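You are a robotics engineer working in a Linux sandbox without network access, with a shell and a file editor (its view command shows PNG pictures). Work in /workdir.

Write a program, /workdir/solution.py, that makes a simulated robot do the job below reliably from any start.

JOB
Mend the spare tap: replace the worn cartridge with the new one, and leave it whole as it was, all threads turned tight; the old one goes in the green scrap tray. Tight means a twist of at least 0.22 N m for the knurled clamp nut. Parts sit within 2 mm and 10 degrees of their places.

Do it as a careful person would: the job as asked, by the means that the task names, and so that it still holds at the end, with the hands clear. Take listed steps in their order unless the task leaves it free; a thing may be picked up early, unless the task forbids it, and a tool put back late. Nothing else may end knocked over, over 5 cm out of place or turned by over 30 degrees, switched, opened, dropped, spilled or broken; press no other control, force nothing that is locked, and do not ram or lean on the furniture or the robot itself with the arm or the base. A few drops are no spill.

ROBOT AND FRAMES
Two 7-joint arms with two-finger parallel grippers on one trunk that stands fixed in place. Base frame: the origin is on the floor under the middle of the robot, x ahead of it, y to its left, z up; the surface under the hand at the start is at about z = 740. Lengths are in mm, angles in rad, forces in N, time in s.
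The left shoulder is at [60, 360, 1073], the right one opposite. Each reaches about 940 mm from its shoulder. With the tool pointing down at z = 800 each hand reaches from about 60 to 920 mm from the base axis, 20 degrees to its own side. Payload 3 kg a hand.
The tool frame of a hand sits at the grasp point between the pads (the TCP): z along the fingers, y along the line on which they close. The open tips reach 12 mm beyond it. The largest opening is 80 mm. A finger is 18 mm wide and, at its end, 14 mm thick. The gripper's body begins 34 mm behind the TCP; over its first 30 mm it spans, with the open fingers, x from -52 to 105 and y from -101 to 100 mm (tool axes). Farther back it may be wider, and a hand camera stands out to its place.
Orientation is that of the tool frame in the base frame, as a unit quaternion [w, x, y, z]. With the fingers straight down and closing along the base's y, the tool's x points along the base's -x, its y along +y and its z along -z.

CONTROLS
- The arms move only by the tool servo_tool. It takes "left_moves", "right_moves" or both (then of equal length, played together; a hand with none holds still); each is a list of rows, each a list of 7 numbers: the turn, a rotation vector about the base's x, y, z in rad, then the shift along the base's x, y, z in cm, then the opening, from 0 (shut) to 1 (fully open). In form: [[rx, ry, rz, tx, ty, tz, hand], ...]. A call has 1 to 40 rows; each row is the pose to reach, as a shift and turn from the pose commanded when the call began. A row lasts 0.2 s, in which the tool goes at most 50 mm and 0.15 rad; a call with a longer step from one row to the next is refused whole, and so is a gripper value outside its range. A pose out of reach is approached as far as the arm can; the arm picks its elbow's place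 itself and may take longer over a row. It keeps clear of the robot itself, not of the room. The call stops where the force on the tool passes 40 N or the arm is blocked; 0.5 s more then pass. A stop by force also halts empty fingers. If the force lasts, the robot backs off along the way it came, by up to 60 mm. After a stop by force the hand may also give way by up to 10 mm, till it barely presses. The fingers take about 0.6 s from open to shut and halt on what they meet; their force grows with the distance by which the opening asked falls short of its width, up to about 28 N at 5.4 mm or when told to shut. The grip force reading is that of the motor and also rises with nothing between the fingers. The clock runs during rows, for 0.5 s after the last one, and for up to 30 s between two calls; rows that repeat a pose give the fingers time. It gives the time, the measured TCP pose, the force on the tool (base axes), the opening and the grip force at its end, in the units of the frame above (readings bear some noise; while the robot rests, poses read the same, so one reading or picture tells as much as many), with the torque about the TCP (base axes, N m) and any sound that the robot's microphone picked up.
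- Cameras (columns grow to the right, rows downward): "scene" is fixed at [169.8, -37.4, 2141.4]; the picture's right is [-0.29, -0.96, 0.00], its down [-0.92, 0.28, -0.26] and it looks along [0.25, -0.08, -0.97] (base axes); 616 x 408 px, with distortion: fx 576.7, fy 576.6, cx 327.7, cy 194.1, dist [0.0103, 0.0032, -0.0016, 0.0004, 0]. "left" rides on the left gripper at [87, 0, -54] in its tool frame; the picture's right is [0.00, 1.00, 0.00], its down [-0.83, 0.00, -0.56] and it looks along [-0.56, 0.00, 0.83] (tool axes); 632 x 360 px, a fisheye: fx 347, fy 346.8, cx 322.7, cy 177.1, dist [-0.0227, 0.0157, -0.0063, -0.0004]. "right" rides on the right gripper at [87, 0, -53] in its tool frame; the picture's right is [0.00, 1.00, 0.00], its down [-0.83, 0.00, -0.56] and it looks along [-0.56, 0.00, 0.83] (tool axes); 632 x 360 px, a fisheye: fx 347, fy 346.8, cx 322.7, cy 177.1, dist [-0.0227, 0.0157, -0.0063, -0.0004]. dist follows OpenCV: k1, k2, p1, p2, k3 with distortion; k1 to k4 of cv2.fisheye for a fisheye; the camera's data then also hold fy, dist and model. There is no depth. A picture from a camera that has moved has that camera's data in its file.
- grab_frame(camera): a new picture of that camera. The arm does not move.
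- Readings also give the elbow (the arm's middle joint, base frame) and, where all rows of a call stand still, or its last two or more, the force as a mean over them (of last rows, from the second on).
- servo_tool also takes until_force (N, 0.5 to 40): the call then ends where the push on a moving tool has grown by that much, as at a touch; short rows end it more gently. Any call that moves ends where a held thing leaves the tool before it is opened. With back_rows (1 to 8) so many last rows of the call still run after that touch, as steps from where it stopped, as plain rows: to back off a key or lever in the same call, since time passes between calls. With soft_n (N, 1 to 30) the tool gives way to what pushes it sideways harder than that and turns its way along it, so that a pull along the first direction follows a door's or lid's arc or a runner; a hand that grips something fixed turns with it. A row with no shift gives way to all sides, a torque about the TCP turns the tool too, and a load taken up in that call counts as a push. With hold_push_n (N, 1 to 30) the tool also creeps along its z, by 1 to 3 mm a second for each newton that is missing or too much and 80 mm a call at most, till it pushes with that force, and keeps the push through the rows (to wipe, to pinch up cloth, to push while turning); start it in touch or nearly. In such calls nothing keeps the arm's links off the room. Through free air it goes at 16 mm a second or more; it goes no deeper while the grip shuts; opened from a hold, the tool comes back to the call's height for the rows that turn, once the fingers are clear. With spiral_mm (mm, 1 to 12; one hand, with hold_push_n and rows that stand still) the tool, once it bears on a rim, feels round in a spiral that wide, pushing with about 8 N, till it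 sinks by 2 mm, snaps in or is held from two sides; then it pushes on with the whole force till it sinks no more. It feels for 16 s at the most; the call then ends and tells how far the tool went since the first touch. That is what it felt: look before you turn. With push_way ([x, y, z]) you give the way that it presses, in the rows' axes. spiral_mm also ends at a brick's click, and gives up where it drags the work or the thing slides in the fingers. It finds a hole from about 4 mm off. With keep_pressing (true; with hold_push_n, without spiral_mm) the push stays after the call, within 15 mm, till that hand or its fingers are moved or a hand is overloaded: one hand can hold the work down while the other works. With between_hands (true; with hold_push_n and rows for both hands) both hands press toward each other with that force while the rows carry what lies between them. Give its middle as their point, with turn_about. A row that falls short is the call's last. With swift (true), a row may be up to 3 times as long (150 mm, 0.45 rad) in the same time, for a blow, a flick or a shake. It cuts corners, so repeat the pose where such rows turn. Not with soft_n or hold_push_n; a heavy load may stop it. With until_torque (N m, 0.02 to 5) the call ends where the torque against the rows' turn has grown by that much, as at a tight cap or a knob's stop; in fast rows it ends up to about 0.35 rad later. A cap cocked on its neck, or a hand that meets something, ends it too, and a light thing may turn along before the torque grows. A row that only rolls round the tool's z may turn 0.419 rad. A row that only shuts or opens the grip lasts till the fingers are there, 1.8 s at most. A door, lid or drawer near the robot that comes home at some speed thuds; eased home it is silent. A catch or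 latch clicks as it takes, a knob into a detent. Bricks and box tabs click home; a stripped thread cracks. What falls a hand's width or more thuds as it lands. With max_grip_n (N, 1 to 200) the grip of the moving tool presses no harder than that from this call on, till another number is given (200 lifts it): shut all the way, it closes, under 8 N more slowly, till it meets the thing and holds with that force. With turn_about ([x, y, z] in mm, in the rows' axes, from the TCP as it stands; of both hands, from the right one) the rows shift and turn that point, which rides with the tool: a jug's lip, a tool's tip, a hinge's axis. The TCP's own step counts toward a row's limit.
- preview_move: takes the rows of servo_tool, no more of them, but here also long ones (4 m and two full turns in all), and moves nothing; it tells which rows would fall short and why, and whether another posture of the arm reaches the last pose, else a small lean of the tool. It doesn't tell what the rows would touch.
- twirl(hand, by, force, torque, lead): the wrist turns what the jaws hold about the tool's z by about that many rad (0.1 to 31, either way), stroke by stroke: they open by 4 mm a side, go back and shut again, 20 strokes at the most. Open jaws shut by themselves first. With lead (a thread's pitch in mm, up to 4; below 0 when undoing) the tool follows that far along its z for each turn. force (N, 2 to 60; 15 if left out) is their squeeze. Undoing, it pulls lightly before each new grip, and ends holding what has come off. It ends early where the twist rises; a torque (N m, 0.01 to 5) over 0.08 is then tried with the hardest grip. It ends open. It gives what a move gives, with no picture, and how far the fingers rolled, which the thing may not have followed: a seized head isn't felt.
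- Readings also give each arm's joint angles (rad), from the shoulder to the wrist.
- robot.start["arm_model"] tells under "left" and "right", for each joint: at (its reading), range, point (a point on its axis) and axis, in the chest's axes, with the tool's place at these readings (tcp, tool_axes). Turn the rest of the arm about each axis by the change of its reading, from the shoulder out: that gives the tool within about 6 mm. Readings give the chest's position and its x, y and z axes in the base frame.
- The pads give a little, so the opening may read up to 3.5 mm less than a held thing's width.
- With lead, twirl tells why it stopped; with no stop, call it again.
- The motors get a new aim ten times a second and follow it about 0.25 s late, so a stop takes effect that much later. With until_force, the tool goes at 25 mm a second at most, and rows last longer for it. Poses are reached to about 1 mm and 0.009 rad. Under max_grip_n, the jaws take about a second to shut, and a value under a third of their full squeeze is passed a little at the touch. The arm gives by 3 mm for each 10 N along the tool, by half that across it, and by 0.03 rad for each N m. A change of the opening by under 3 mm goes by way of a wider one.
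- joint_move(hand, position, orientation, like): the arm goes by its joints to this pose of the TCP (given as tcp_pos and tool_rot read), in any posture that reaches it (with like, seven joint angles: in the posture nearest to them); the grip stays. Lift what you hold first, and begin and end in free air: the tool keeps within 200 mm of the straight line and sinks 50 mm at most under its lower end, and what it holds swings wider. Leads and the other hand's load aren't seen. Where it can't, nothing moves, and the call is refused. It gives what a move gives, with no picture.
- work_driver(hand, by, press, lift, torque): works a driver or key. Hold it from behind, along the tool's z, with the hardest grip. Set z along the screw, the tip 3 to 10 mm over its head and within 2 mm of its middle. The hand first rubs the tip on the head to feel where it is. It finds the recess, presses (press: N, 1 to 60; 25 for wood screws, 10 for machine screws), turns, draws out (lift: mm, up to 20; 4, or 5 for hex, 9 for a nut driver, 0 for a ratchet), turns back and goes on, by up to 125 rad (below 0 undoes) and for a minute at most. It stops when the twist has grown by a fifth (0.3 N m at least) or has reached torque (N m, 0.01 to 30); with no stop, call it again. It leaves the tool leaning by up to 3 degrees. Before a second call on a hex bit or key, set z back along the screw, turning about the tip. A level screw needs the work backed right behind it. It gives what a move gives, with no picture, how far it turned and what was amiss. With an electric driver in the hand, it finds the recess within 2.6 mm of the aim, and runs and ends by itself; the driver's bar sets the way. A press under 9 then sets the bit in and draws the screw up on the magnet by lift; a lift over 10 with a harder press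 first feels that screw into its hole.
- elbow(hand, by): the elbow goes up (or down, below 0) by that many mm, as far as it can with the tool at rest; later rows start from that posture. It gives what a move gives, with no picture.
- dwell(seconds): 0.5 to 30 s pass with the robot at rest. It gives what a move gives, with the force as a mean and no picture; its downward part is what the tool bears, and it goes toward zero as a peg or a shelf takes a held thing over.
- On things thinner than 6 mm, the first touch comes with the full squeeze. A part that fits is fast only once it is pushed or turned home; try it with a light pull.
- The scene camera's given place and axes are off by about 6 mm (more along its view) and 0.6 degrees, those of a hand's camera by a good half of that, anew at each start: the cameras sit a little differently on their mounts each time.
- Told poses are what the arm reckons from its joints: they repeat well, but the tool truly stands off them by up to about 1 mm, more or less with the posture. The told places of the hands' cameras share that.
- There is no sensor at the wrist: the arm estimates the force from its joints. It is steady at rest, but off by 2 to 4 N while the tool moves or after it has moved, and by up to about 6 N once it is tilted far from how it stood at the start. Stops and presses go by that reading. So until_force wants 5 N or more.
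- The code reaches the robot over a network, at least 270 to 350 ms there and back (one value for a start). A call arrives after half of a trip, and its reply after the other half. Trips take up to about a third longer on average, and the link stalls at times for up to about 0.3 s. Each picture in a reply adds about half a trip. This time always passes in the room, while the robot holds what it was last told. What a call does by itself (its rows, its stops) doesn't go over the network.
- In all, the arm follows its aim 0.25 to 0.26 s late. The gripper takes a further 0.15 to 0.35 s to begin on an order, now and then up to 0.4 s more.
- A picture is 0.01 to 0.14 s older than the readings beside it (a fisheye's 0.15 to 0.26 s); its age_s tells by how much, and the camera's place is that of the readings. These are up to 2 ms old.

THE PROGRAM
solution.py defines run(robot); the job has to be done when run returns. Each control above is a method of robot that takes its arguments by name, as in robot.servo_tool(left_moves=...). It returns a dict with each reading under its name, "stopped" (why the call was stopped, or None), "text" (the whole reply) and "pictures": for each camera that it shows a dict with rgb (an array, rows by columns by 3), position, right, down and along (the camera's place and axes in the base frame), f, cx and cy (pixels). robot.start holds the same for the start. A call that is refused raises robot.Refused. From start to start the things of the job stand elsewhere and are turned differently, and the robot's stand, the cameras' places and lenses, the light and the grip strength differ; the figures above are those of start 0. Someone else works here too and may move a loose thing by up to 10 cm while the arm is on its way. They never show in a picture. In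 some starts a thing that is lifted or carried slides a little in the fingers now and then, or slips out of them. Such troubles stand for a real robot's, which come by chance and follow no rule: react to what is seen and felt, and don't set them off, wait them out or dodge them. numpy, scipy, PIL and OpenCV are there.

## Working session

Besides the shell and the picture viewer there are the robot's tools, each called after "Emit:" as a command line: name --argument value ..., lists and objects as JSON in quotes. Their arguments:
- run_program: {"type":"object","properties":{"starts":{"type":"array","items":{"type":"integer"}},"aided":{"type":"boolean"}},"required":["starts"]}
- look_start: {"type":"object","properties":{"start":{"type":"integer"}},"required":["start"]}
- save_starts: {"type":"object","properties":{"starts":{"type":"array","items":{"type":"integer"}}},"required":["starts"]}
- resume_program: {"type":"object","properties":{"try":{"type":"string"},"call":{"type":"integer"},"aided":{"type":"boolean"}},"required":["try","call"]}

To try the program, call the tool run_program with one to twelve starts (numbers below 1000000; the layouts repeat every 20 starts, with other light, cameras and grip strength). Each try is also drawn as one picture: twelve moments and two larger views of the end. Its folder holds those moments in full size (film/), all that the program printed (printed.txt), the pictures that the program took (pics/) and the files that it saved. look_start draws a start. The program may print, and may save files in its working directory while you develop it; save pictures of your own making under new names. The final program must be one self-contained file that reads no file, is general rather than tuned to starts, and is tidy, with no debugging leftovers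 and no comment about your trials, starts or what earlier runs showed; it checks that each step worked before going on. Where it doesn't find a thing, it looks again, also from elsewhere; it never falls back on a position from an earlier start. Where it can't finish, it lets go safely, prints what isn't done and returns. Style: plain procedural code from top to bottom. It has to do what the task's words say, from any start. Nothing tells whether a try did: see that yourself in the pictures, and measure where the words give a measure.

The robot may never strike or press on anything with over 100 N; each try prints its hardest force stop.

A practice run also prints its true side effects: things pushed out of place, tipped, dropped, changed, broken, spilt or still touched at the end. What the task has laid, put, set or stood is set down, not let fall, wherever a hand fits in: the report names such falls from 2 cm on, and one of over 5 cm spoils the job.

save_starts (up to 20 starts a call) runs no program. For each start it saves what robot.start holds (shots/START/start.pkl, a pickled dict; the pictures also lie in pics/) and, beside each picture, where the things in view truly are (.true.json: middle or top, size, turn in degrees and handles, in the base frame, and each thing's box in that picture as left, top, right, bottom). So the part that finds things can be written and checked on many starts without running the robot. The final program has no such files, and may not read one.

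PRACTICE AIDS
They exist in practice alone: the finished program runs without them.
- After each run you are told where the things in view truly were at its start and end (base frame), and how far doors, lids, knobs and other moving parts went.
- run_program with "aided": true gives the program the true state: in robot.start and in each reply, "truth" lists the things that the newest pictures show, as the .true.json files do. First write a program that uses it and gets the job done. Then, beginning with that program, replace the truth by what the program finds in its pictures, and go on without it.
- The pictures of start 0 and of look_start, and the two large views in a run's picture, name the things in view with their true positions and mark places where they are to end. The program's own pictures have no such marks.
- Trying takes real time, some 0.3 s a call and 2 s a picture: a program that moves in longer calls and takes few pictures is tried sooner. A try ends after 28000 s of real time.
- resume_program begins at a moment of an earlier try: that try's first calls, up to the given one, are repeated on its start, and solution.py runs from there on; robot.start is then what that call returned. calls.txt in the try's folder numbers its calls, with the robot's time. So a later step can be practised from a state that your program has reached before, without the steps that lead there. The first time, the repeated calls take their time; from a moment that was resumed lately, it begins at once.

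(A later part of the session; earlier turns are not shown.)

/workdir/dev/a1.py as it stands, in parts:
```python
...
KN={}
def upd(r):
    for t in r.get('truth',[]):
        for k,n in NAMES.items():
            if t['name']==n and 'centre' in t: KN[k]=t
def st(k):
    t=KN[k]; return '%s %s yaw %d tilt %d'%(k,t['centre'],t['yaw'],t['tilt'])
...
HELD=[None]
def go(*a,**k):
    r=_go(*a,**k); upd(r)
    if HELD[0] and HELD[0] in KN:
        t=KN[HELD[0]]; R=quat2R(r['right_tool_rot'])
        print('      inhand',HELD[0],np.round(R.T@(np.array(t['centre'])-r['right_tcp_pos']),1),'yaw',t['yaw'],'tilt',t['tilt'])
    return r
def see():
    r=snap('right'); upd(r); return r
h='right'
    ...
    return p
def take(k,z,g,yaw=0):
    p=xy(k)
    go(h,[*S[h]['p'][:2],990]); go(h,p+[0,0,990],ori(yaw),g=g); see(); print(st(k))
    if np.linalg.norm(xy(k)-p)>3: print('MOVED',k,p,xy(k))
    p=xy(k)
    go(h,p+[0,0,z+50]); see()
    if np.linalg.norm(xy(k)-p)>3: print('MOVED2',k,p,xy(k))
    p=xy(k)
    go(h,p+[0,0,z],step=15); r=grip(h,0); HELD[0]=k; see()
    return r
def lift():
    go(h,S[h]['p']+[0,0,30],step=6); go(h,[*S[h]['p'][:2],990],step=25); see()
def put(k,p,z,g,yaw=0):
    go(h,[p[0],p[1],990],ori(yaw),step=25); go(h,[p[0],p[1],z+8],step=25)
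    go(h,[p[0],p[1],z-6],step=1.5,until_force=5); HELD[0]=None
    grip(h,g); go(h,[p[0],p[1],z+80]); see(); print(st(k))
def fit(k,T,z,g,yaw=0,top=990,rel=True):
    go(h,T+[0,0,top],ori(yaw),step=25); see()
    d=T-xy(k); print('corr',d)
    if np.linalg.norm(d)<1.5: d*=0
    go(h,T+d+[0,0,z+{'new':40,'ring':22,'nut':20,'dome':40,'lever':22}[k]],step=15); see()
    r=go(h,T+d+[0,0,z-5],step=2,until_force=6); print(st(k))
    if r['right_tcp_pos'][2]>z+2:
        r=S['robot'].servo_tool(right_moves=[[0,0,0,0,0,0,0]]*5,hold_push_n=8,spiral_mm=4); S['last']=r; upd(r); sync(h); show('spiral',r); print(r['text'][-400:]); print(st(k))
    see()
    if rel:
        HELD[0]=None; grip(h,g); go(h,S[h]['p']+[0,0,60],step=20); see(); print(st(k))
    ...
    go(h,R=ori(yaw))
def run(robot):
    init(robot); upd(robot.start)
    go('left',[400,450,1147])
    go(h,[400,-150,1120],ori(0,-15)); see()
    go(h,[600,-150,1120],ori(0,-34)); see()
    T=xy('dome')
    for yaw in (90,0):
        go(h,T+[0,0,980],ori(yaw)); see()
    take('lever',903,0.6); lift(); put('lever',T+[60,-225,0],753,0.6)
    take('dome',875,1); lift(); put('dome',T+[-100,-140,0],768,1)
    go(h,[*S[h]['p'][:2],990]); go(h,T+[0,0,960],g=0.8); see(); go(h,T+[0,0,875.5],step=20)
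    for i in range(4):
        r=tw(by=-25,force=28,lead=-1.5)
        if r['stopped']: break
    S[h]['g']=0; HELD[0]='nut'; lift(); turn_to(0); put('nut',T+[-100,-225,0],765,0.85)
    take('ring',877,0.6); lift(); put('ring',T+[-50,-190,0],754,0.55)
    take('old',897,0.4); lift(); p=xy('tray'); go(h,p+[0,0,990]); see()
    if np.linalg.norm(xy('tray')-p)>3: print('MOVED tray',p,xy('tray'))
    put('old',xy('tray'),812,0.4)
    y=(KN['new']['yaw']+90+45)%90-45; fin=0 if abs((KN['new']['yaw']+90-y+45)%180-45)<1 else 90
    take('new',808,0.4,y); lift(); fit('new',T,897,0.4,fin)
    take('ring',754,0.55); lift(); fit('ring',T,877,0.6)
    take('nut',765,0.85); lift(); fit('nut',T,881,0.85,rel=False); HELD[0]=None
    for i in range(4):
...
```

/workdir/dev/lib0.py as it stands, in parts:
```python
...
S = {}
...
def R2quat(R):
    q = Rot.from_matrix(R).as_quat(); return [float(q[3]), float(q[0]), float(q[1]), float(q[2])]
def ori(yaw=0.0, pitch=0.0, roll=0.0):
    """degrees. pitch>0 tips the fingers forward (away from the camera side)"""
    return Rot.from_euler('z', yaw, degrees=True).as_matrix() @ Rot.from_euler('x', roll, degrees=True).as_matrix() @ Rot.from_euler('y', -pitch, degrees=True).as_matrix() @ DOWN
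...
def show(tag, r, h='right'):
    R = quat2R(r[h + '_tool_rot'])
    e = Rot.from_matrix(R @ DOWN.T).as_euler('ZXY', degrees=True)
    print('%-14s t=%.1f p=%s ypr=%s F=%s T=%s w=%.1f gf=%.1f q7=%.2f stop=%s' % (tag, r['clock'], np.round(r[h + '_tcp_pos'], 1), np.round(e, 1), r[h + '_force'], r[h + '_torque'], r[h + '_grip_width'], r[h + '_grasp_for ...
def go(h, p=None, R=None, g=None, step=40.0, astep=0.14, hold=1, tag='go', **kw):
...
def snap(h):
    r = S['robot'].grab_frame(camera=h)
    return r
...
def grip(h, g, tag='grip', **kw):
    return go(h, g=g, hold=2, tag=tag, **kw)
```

Emit:
run_program --starts '[0]' --aided true

```text
start 0: the program ran to its end; ended at 400 s after 201 calls; force stops 0; side effects: none; picture: runs/009_start0/film.png
truly, at the start (base frame, mm): new cartridge middle [442.0, -17.0, 779.0], turned 126.0 degrees; spare tap lever middle [526.0, -187.0, 902.0], turned -90.0 degrees; brass dome middle [560.0, -187.0, 869.0], turned -90.0 degrees; green scrap tray top [677.0, -4.0, 744.0], turned 94.0 degrees; spare tap body middle [560.0, -225.0, 808.0], turned -90.0 degrees; blue jet middle [525.0, 158.0, 757.0], turned -90.0 degrees; blue jet middle [485.0, 158.0, 757.0], turned -90.0 degrees; tap leaflet middle [789.0, -294.0, 888.0], turned -93.0 degrees; white jet middle [525.0, 203.0, 757.0], turned -90.0 degrees; white jet middle [485.0, 203.0, 757.0], turned -90.0 degrees; white jet middle [525.0, 248.0, 757.0], turned -90.0 degrees; white jet middle [485.0, 248.0, 757.0], turned -90.0 degrees; jet holder middle [505.0, 203.0, 747.0], turned -90.0 degrees; knurled hub nut middle [615.0, 128.0, 749.0], turned -90.0 degrees; salt strainer middle [615.0, 198.0, 756.0], turned -90.0 degrees; salt cap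 middle [705.0, 178.0, 756.0], turned -90.0 degrees
truly, at the end (base frame, mm): new cartridge middle [560.0, -187.0, 868.0], turned 90.0 degrees; thrust ring middle [512.0, -379.0, 744.0], turned -90.0 degrees; spare tap lever middle [586.0, -402.0, 752.0], turned -92.0 degrees; knurled clamp nut middle [463.0, -415.0, 753.0], turned 90.0 degrees; brass dome middle [560.0, -187.0, 869.0], turned -90.0 degrees; worn cartridge middle [676.0, -4.0, 783.0], turned -90.0 degrees; green scrap tray top [677.0, -4.0, 744.0], turned 94.0 degrees; spare tap body middle [560.0, -225.0, 808.0], turned -90.0 degrees; tap leaflet middle [789.0, -294.0, 888.0], turned -93.0 degrees; spray arm middle [495.0, 463.0, 749.0], turned -90.0 degrees; green scrap tray middle [677.0, -4.0, 754.0], turned 94.0 degrees; white jet middle [485.0, 248.0, 757.0], turned -90.0 degrees
            t=372.3 p=[ 619.7 -403.5  940.5] ypr=[ 0.  -0.2  0.3] F=[-0.7, 1.2, -0.8] T=[-0.28, -0.08, 0.07] w=47.6 gf=0.0 q7=0.11 stop=stopped in row 3 (right hand): the arm was blocked; the commanded pose is now the measured one 
go             t=374.7 p=[ 619.1 -404.9  935.8] ypr=[ 0.  -0.5  0.2] F=[-1.1, -0.3, -0.3] T=[0.05, -0.12, 0.07] w=47.6 gf=0.1 q7=0.08 stop=stopped in row 2 (right hand): the arm was blocked; the commanded pose is now the measured one 
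grip           t=376.5 p=[ 619.3 -404.6  935.9] ypr=[ 0.1 -0.5  0.2] F=[-1.2, 0.2, -0.3] T=[-0.01, -0.13, 0.1] w=0.0 gf=20.2 q7=0.09 stop=None 
go             t=379.0 p=[ 619.2 -404.3  965.4] ypr=[ 0.1 -0.5  0.2] F=[-0.1, -1.0, -0.2] T=[0.02, -0.02, 0.05] w=0.0 gf=19.6 q7=0.05 stop=None 
      inhand lever [ 32.3   4.1 213.5] yaw -92.0 tilt 0
go             t=380.1 p=[ 618.8 -404.4  989.8] ypr=[ 0.1 -0.5  0.2] F=[0.3, 1.1, 0.1] T=[-0.04, 0.09, 0.0] w=0.0 gf=20.0 q7=0.02 stop=None 
      inhand lever [ 31.8   4.4 237.9] yaw -92.0 tilt 0
go             t=383.6 p=[ 559.8 -186.6  989.8] ypr=[-0.  0.  0.] F=[-0.3, -0.1, -0.3] T=[-0.06, -0.06, 0.04] w=0.0 gf=19.8 q7=0.38 stop=None 
      inhand lever [ -26.2 -215.4  237.8] yaw -92.0 tilt 0
corr [-59.47959271 216.16913314   0.        ]
go             t=388.2 p=[500.6  29.4 925. ] ypr=[-0.1  0.   0. ] F=[-0.6, 1.0, -0.5] T=[-0.15, -0.1, 0.04] w=0.0 gf=20.1 q7=1.00 stop=None 
      inhand lever [ -86.3 -431.2  173. ] yaw -92.0 tilt 0
go             t=392.5 p=[500.5  29.3 898.2] ypr=[-0.   0.1  0. ] F=[0.4, 0.9, 0.4] T=[-0.26, 0.06, 0.05] w=0.0 gf=20.0 q7=1.03 stop=None 
      inhand lever [ -85.5 -431.6  145.3] yaw -92.0 tilt 0
lever [586.0, -402.0, 752.0] yaw -92 tilt 0
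grip           t=394.9 p=[500.6  29.3 898.3] ypr=[-0.   0.1  0. ] F=[0.2, 1.0, 0.3] T=[-0.24, -0.01, 0.09] w=48.4 gf=0.1 q7=1.03 stop=None 
go             t=396.5 p=[500.7  29.8 957.9] ypr=[-0.   0.1  0. ] F=[-0.9, 0.6, 0.3] T=[-0.14, -0.03, 0.14] w=48.4 gf=0.0 q7=0.97 stop=None 
lever [586.0, -402.0, 752.0] yaw -92 tilt 0
go             t=399.4 p=[ 509.4 -186.3 1100. ] ypr=[-0.  0.  0.] F=[-0.5, 0.5, 0.6] T=[-0.19, -0.13, 0.11] w=48.4 gf=0.0 q7=0.19 stop=None 
new [560.0, -187.0, 868.0] yaw 90 tilt 0
lever [586.0, -402.0, 752.0] yaw -92 tilt 0
dome [560.0, -187.0, 869.0] yaw -90 tilt 0
body [560.0, -225.0, 808.0] yaw -90 tilt 0
tray [677.0, -4.0, 754.0] yaw 94 tilt 0
old [676.0, -4.0, 783.0] yaw -90 tilt 0
nut [463.0, -415.0, 753.0] yaw 90 tilt 0
ring [512.0, -379.0, 744.0] yaw -90 tilt 0
```

```bash
cd /workdir; grep -v "^left\|^chest\|^right" runs/009_start0/printed.txt | sed 's/ T=\[[^]]*\]//; s/stop=None//; s/the force on the tool changed.*/TOUCH/; s/  */ /g' | cut -c1-170 | awk '/^go/ && !/stop=/ {next} /inhand/{next} {print}'
```

```text
lever [526.0, -187.0, 902.0] yaw -90 tilt 3
grip t=24.3 p=[ 559.2 -187.3 903. ] ypr=[ 0.1 -0.1 0.1] F=[-0.6, 1.1, -0.7] w=25.2 gf=28.0 q7=0.39 
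go t=37.2 p=[ 619.9 -411.9 753.6] ypr=[ 0.1 -0.1 0.1] F=[-0.4, 0.4, -0.1] w=25.0 gf=27.9 q7=-0.07 stop=stopped in row 8 (right hand): TOUCH
grip t=39.0 p=[ 619.9 -412.2 753.6] ypr=[0.1 0. 0. ] F=[-0.2, 0.0, -1.1] w=47.8 gf=0.1 q7=-0.07 
lever [586.0, -402.0, 752.0] yaw -92 tilt 0
dome [560.0, -187.0, 869.0] yaw -90 tilt 0
grip t=50.7 p=[ 559.7 -186.5 874.6] ypr=[ 0. 0.2 -0.2] F=[0.9, 2.1, -0.1] w=56.8 gf=28.2 q7=0.40 
go t=63.1 p=[ 460.4 -327. 767.3] ypr=[ 0. 0.2 -0.2] F=[-0.2, 1.1, -0.6] w=56.8 gf=28.5 q7=0.13 stop=stopped in row 9 (right hand): TOUCH
grip t=64.9 p=[ 459.9 -326.9 767.3] ypr=[ 0. 0.2 -0.2] F=[-0.5, 1.5, -0.1] w=79.6 gf=0.1 q7=0.13 
dome [459.0, -327.0, 761.0] yaw -90 tilt 0
twirl t=140.3 p=[ 560.6 -186.9 879.4] ypr=[-1.099e+02 1.000e-01 -5.000e-01] F=[0.0, -0.4, -0.5] w=74.2 gf=0.2 q7=-3.64 
0]]
fingers rolled: -16.93
strokes: 6
nut [560.0, -187.0, 867.0] yaw 160 tilt 0
twirl t=157.9 p=[ 561.1 -186.1 884.7] ypr=[-1.098e+02 1.000e-01 -5.000e-01] F=[-1.0, 0.4, -1.2] w=49.2 gf=28.1 q7=-3.65 stop=it has come off its thread and is still held 
0]]
fingers rolled: -3.142
strokes: 2
stopped: it has come off its thread and is still held
nut [560.0, -187.0, 873.0] yaw -20 tilt 0
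go t=161.6 p=[ 560.5 -185.8 971. ] ypr=[-109.8 0.3 -0.4] F=[-1.2, 0.6, -1.4] w=49.2 gf=27.7 q7=-3.64 stop=stopped in row 5 (right hand): the arm was blocked (forearm on s
go t=164.1 p=[ 559.6 -183.4 972.4] ypr=[-117.4 0.8 -0.5] F=[-1.0, 0.9, -1.6] w=49.2 gf=28.1 q7=-3.52 stop=stopped in row 3 (right hand): the arm was blocked (forearm on s
go t=178.0 p=[ 461.2 -411.4 794.4] ypr=[ 0.3 0.1 -0.2] F=[-0.1, 0.0, -0.9] w=49.2 gf=27.9 q7=0.20 stop=stopped in row 10 (right hand): the arm was blocked; the commanded 
go t=180.0 p=[ 461.8 -412.3 791.2] ypr=[ 0.2 -0.3 -0.6] F=[-0.9, -0.4, -0.9] w=49.2 gf=28.0 q7=0.23 stop=stopped in row 6 (right hand): the arm was blocked (forearm on so
grip t=181.8 p=[ 462.2 -412.7 791.2] ypr=[ 0.3 -0.3 -0.7] F=[-0.8, -0.3, -0.3] w=68.2 gf=0.0 q7=0.23 
go t=182.8 p=[ 461.7 -412.5 793. ] ypr=[ 0.2 -0.3 -0.6] F=[-0.9, 1.2, 0.4] w=68.2 gf=0.2 q7=0.22 stop=stopped in row 2 (right hand): the arm was blocked; the commanded po
nut [463.0, -415.0, 753.0] yaw 90 tilt 0
ring [560.0, -187.0, 867.0] yaw -90 tilt 0
grip t=193.5 p=[ 559.7 -187. 876.6] ypr=[ 0. 0.1 -0.1] F=[-0.3, 0.4, 0.0] w=33.2 gf=28.1 q7=0.63 
go t=203.4 p=[ 510. -377. 818.8] ypr=[ 0. -0.1 0.1] F=[-1.1, 0.5, 0.5] w=33.2 gf=28.2 q7=0.29 stop=stopped in row 9 (right hand): the arm was blocked (forearm on somethin
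go t=206.3 p=[ 511.2 -377.2 814.2] ypr=[ 0.1 -0.3 -0.3] F=[-1.5, 0.7, 1.0] w=33.2 gf=27.5 q7=0.26 stop=stopped in row 7 (right hand): the arm was blocked; the commanded p
grip t=208.1 p=[ 511.3 -377.1 814.3] ypr=[ 0.1 -0.3 -0.3] F=[-1.3, 1.4, 0.5] w=44.2 gf=0.2 q7=0.26 
ring [512.0, -379.0, 744.0] yaw -90 tilt 0
old [560.0, -187.0, 868.0] yaw -90 tilt 0
grip t=219.6 p=[ 560.1 -186.9 896.7] ypr=[-0.1 -0. 0.2] F=[-0.5, 0.4, -0.9] w=9.6 gf=28.0 q7=0.57 
go t=233.1 p=[677. -3.2 812. ] ypr=[-0.1 0.1 0.2] F=[-0.2, 0.3, -0.3] w=9.6 gf=28.0 q7=0.84 stop=stopped in row 9 (right hand): TOUCH
grip t=234.8 p=[676.7 -4.1 812.3] ypr=[-0.1 0.1 0.2] F=[-0.5, 1.1, -1.2] w=31.6 gf=0.1 q7=0.84 
old [676.0, -4.0, 783.0] yaw -90 tilt 0
new [442.0, -17.0, 779.0] yaw 126 tilt 0
grip t=246.9 p=[441.7 -17.6 808.3] ypr=[36.1 -0. -0.1] F=[0.2, 0.3, -1.6] w=9.6 gf=28.3 q7=0.59 
corr [-1. 1. 0.]
go t=260.2 p=[ 559.6 -187. 925.1] ypr=[ 0.2 -0.2 -0.3] F=[-1.7, 0.8, -1.0] w=9.6 gf=27.9 q7=0.56 stop=stopped in row 9 (right hand): TOUCH
new [561.0, -187.0, 896.0] yaw 90 tilt 0
spiral t=264.5 p=[ 559.6 -187. 897.1] ypr=[ 0.1 -0.1 -0.3] F=[-1.8, 1.3, 0.2] w=9.6 gf=27.3 q7=0.61 stop=stopped in row 5 (right hand): it sank and bears again, or is hel
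w a turn about the tool's z of: [1.571, -4.712]
the right tool went since the first touch: [-0.6, 0.0, -24.8]
hardest press of base, trunk or arm so far: 47 N
stops so far: 7
stopped in row 5 (right hand): it sank and bears again, or is held from two sides; the commanded pose is now the measured one
new [560.0, -187.0, 868.0] yaw 90 tilt 0
grip t=266.7 p=[ 559.6 -186.9 897.1] ypr=[ 0.1 -0.1 -0.3] F=[-1.8, 1.4, -0.1] w=31.6 gf=0.1 q7=0.61 
new [560.0, -187.0, 868.0] yaw 90 tilt 0
ring [512.0, -379.0, 744.0] yaw -90 tilt 0
go t=275.8 p=[ 513.5 -376.5 816.6] ypr=[ 0.3 -0.6 0. ] F=[0.4, 0.6, 0.3] w=43.6 gf=0.2 q7=0.26 stop=stopped in row 6 (right hand): the arm was blocked; the commanded pose
go t=277.9 p=[ 512.7 -378.2 774.8] ypr=[ 0.3 -0.6 0.1] F=[-0.2, 0.5, 0.5] w=43.6 gf=0.0 q7=0.36 stop=stopped in row 5 (right hand): the arm was blocked; the commanded pos
grip t=279.9 p=[ 512.7 -378.2 774.8] ypr=[ 0.3 -0.6 0.1] F=[-0.2, 0.5, 0.6] w=0.0 gf=20.7 q7=0.36 
corr [ 48. 192. 0.]
ring [512.0, -379.0, 744.0] yaw -90 tilt 0
grip t=299.1 p=[608. 5.1 871.7] ypr=[-0. 0. -0.1] F=[0.1, 1.0, 0.8] w=48.2 gf=0.1 q7=0.92 
ring [512.0, -379.0, 744.0] yaw -90 tilt 0
nut [463.0, -415.0, 753.0] yaw 90 tilt 0
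go t=310.3 p=[ 462.9 -415. 794.6] ypr=[ 0.1 -0.1 0. ] F=[0.5, -1.0, 0.0] w=68.2 gf=0.1 q7=0.19 stop=stopped in row 4 (right hand): the arm was blocked (forearm on somethi
grip t=312.5 p=[ 462.8 -414.8 794.6] ypr=[-0. -0.1 0. ] F=[0.4, -1.0, 0.1] w=0.0 gf=22.3 q7=0.19 
corr [ 97. 228. 0.]
nut [463.0, -415.0, 753.0] yaw 90 tilt 0
twirl t=332.6 p=[657.2 40.4 876.6] ypr=[-0. 0. 0.] F=[-0.8, -0.4, -0.6] w=0.0 gf=21.2 q7=0.89 stop=the jaws are shut, and hold nothing 
0]]
hardest press of base, trunk or arm so far: 50 N
stops so far: 10
fingers rolled: 0.0
strokes: 0
stopped: the jaws are shut, and hold nothing
nut [463.0, -415.0, 753.0] yaw 90 tilt 0
nut [463.0, -415.0, 753.0] yaw 90 tilt 0
dome [459.0, -327.0, 761.0] yaw -90 tilt 0
grip t=346.5 p=[ 458.5 -326.7 767. ] ypr=[ 0.1 -0.2 0.1] F=[-0.4, 1.3, -0.5] w=56.8 gf=28.4 q7=0.60 
corr [-1. 0. 0.]
go t=362.5 p=[ 559.3 -186.6 874.3] ypr=[-0.1 -0.1 0.1] F=[-1.3, 1.0, -1.3] w=56.8 gf=28.6 q7=0.65 stop=stopped in row 22 (right hand): TOUCH
dome [560.0, -187.0, 869.0] yaw -90 tilt 0
grip t=364.8 p=[ 560. -187. 875.4] ypr=[-0.1 -0.1 0.1] F=[0.0, -0.1, 1.0] w=79.6 gf=0.0 q7=0.65 
dome [560.0, -187.0, 869.0] yaw -90 tilt 0
lever [586.0, -402.0, 752.0] yaw -92 tilt 0
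go t=372.3 p=[ 619.7 -403.5 940.5] ypr=[ 0. -0.2 0.3] F=[-0.7, 1.2, -0.8] w=47.6 gf=0.0 q7=0.11 stop=stopped in row 3 (right hand): the arm was blocked; the commanded pos
go t=374.7 p=[ 619.1 -404.9 935.8] ypr=[ 0. -0.5 0.2] F=[-1.1, -0.3, -0.3] w=47.6 gf=0.1 q7=0.08 stop=stopped in row 2 (right hand): the arm was blocked; the commanded po
grip t=376.5 p=[ 619.3 -404.6 935.9] ypr=[ 0.1 -0.5 0.2] F=[-1.2, 0.2, -0.3] w=0.0 gf=20.2 q7=0.09 
corr [-59.47959271 216.16913314 0. ]
lever [586.0, -402.0, 752.0] yaw -92 tilt 0
grip t=394.9 p=[500.6 29.3 898.3] ypr=[-0. 0.1 0. ] F=[0.2, 1.0, 0.3] w=48.4 gf=0.1 q7=1.03 
lever [586.0, -402.0, 752.0] yaw -92 tilt 0
new [560.0, -187.0, 868.0] yaw 90 tilt 0
lever [586.0, -402.0, 752.0] yaw -92 tilt 0
dome [560.0, -187.0, 869.0] yaw -90 tilt 0
body [560.0, -225.0, 808.0] yaw -90 tilt 0
tray [677.0, -4.0, 754.0] yaw 94 tilt 0
old [676.0, -4.0, 783.0] yaw -90 tilt 0
nut [463.0, -415.0, 753.0] yaw 90 tilt 0
ring [512.0, -379.0, 744.0] yaw -90 tilt 0
```

```bash
cd /workdir; ls runs/009_start0/film; python3 -c "
import cv2,glob,numpy as np
f=sorted(glob.glob('runs/009_start0/film/*.png'))
ims=[cv2.resize(cv2.imread(a),(462,306)) for a in f]
cv2.imwrite('dev/a.png',np.vstack([np.hstack(ims[k:k+4]) for k in (0,4,8)]))"; sed -n 1,200p runs/009_start0/calls.txt | awk '$4=="twirl"'
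```

```text
00_0s.png
01_17s.png
02_35s.png
03_47s.png
04_67s.png
05_158s.png
06_190s.png
07_224s.png
08_264s.png
09_297s.png
10_349s.png
11_400s.png
48 140.3 s twirl
49 157.9 s twirl
156 332.6 s twirl
```

View /workdir/dev/a.png

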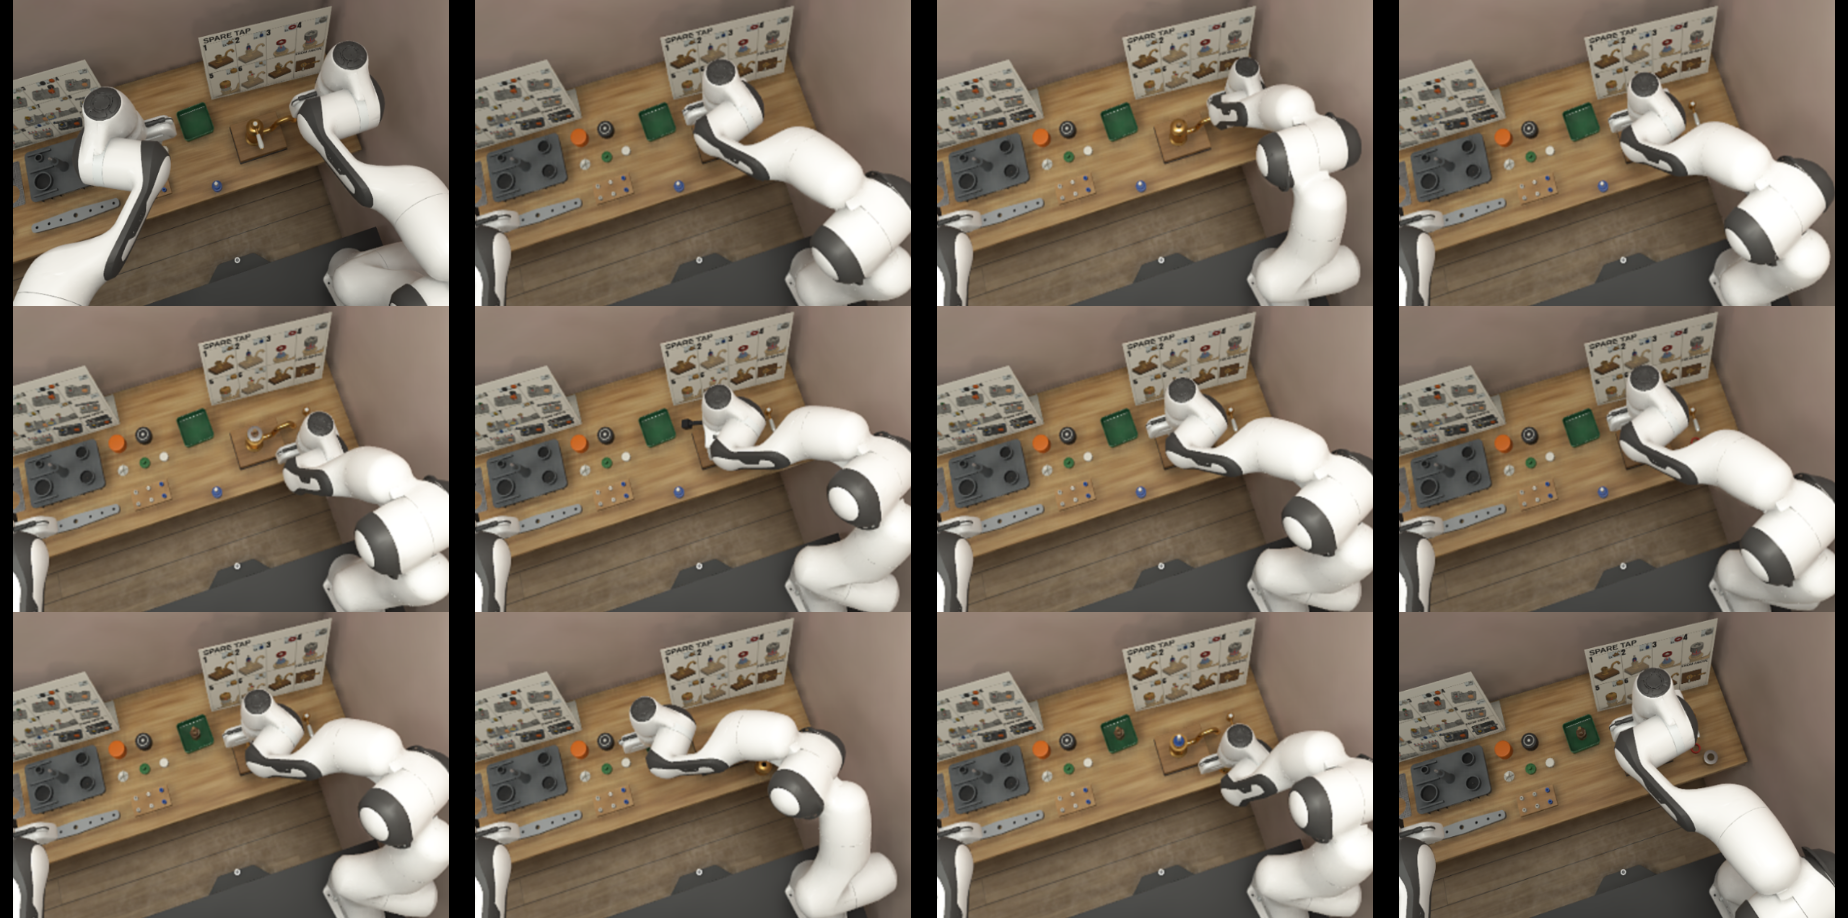

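```bash
cd /workdir; cat >> dev/lib0.py <<'EOF'
from scipy.optimize import least_squares
def fk(q):
    m = S['robot'].start['arm_model']['right']; r = S['robot'].start
    R = np.eye(3); t = np.zeros(3); el = None
    for i in range(7):
        a = np.array(m['axis'][i]); p = np.array(m['point'][i])
        if i == 3: el = R @ p + t
        Q = Rot.from_rotvec(a / np.linalg.norm(a) * (q[i] - m['at'][i])).as_matrix()
        t = R @ (p - Q @ p) + t; R = R @ Q
    C = np.array(r['chest axes']).T; c = np.array(r['chest position'])
    return C @ (R @ m['tcp'] + t) + c, C @ R @ np.array(m['tool_axes']).T, C @ el + c
def posture(p, R, ey):
    q0 = np.array(S['last']['right_joint angles'])
    def res(q):
        a, B, e = fk(q)
        return np.r_[a - p, 300 * Rot.from_matrix(B @ R.T).as_rotvec(), 0.3 * (e[1] - ey), 0.3 * (q - q0)]
    return least_squares(res, q0).x
def tuck(ey=-290, tol=30):
    s = S['right']
    if abs(S['last']['right_elbow'][1] - ey) < tol: return
    q = posture(s['p'], s['R'], ey)
    print('tuck from', S['last']['right_elbow'], S['last']['right_joint angles'], 'to', np.round(q, 2))
    r = S['robot'].joint_move(hand='right', position=[float(a) for a in s['p']], orientation=R2quat(s['R']), like=[float(a) for a in q])
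    S['last'] = r; show('tuck', r); print('   ', r['right_joint angles'])
EOF
sed -i "s/q7=%.2f stop=%s' % (tag/q7=%.2f el=%d stop=%s' % (tag/; s/r\[h + '_joint angles'\]\[6\], r\['stopped'\])/r[h + '_joint angles'][6], r[h + '_elbow'][1], r['stopped'])/" dev/lib0.py
python3 - <<'EOF'
s=open('/workdir/dev/a1.py').read()
s=s.replace("""    r=snap('right'); upd(r); return r""","""    import pickle
    r=snap('right'); upd(r); L=S['last']; N.append(dict(tag=TAG[0],held=HELD[0],truth=dict(KN),tcp=L['right_tcp_pos'],rot=L['right_tool_rot'],width=L['right_grip_width'],pic=r['pictures']['right']))
    return r
N=[];TAG=['']""")
s=s.replace("def take(k,z,g,yaw=0):\n","def take(k,z,g,yaw=0):\n    TAG[0]='take '+k\n").replace("def put(k,p,z,g,yaw=0):\n","def put(k,p,z,g,yaw=0):\n    TAG[0]='put '+k\n").replace("def fit(k,T,z,g,yaw=0,top=990,rel=True):\n","def fit(k,T,z,g,yaw=0,top=990,rel=True):\n    TAG[0]='fit '+k\n")
s=s.replace("go(h,p+[0,0,990],ori(yaw),g=g); see(); print(st(k))","go(h,p+[0,0,990],ori(yaw),g=g); tuck(); see(); print(st(k))")
s=s.replace("go(h,[p[0],p[1],990],ori(yaw),step=25); go(h,[p[0],p[1],z+8],step=25)","go(h,[p[0],p[1],990],ori(yaw),step=35); tuck(); go(h,[p[0],p[1],z+8],step=35)")
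s=s.replace("go(h,T+[0,0,top],ori(yaw),step=25); see()","go(h,T+[0,0,top],ori(yaw),step=35); tuck()")
s=s.replace("if np.linalg.norm(d)<1.5: d*=0","if np.linalg.norm(d)<1.5: d*=0\n    assert np.linalg.norm(d)<15")
s=s.replace("go(h,[*S[h]['p'][:2],990],step=25); see()","go(h,[*S[h]['p'][:2],990],step=35); see()")
s=s.replace("grip(h,0); HELD[0]=k; see()","grip(h,0); HELD[0]=k")
s=s.replace("""    go(h,[400,-150,1120],ori(0,-15)); see()
    go(h,[600,-150,1120],ori(0,-34)); see()""","""    go(h,[450,-250,1120],ori(0,-15)); tuck(); see()
    go(h,[600,-50,1120],ori(0,-34)); see()""")
s=s.replace("""    for yaw in (90,0):
        go(h,T+[0,0,980],ori(yaw)); see()""","""    TAG[0]='calib'
    go(h,T+[0,0,990],ori(0)); tuck()
    for yaw,z in ((-70,945),(60,990),(170,945),(90,945)):
        go(h,T+[0,0,z],ori(yaw),astep=0.4 if z==S[h]['p'][2] else 0.14); see()
    go(h,T+[0,0,990],ori(0))""")
s=s.replace("T+[60,-225,0]","T+[90,-200,0]").replace("T+[-100,-140,0]","T+[-105,-120,0]").replace("T+[-100,-225,0]","T+[-105,-205,0]").replace("T+[-50,-190,0]","T+[-55,-165,0]")
s=s.replace("put('ring',T+[-55,-165,0],754,0.55)","put('ring',T+[-62,-162,0],754,0.55)")
s=s.replace("go(h,T+[0,0,960],g=0.8); see();","go(h,T+[0,0,960],g=0.8); tuck(-260,10); see();")
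s=s.replace("def run(robot):","def run(robot):\n    import pickle\n    try: job(robot)\n    finally: pickle.dump(N,open('data.pkl','wb'))\ndef job(robot):")
open('/workdir/dev/a1.py','w').write(s)
EOF
cat dev/lib0.py dev/a1.py > solution.py
cat > dev/log.sh <<'EOF'
#!/bin/bash
grep -v "^left\|^chest\|^right\|^0\]\]\|^stops so\|^hardest" $1/printed.txt | sed 's/ T=\[[^]]*\]//; s/stop=None//; s/the force on the tool changed.*/TOUCH/; s/; the commanded.*//; s/ (right hand)//; s/  */ /g' | cut -c1-170
EOF
chmod +x dev/log.sh
```

```text
(no output)
```

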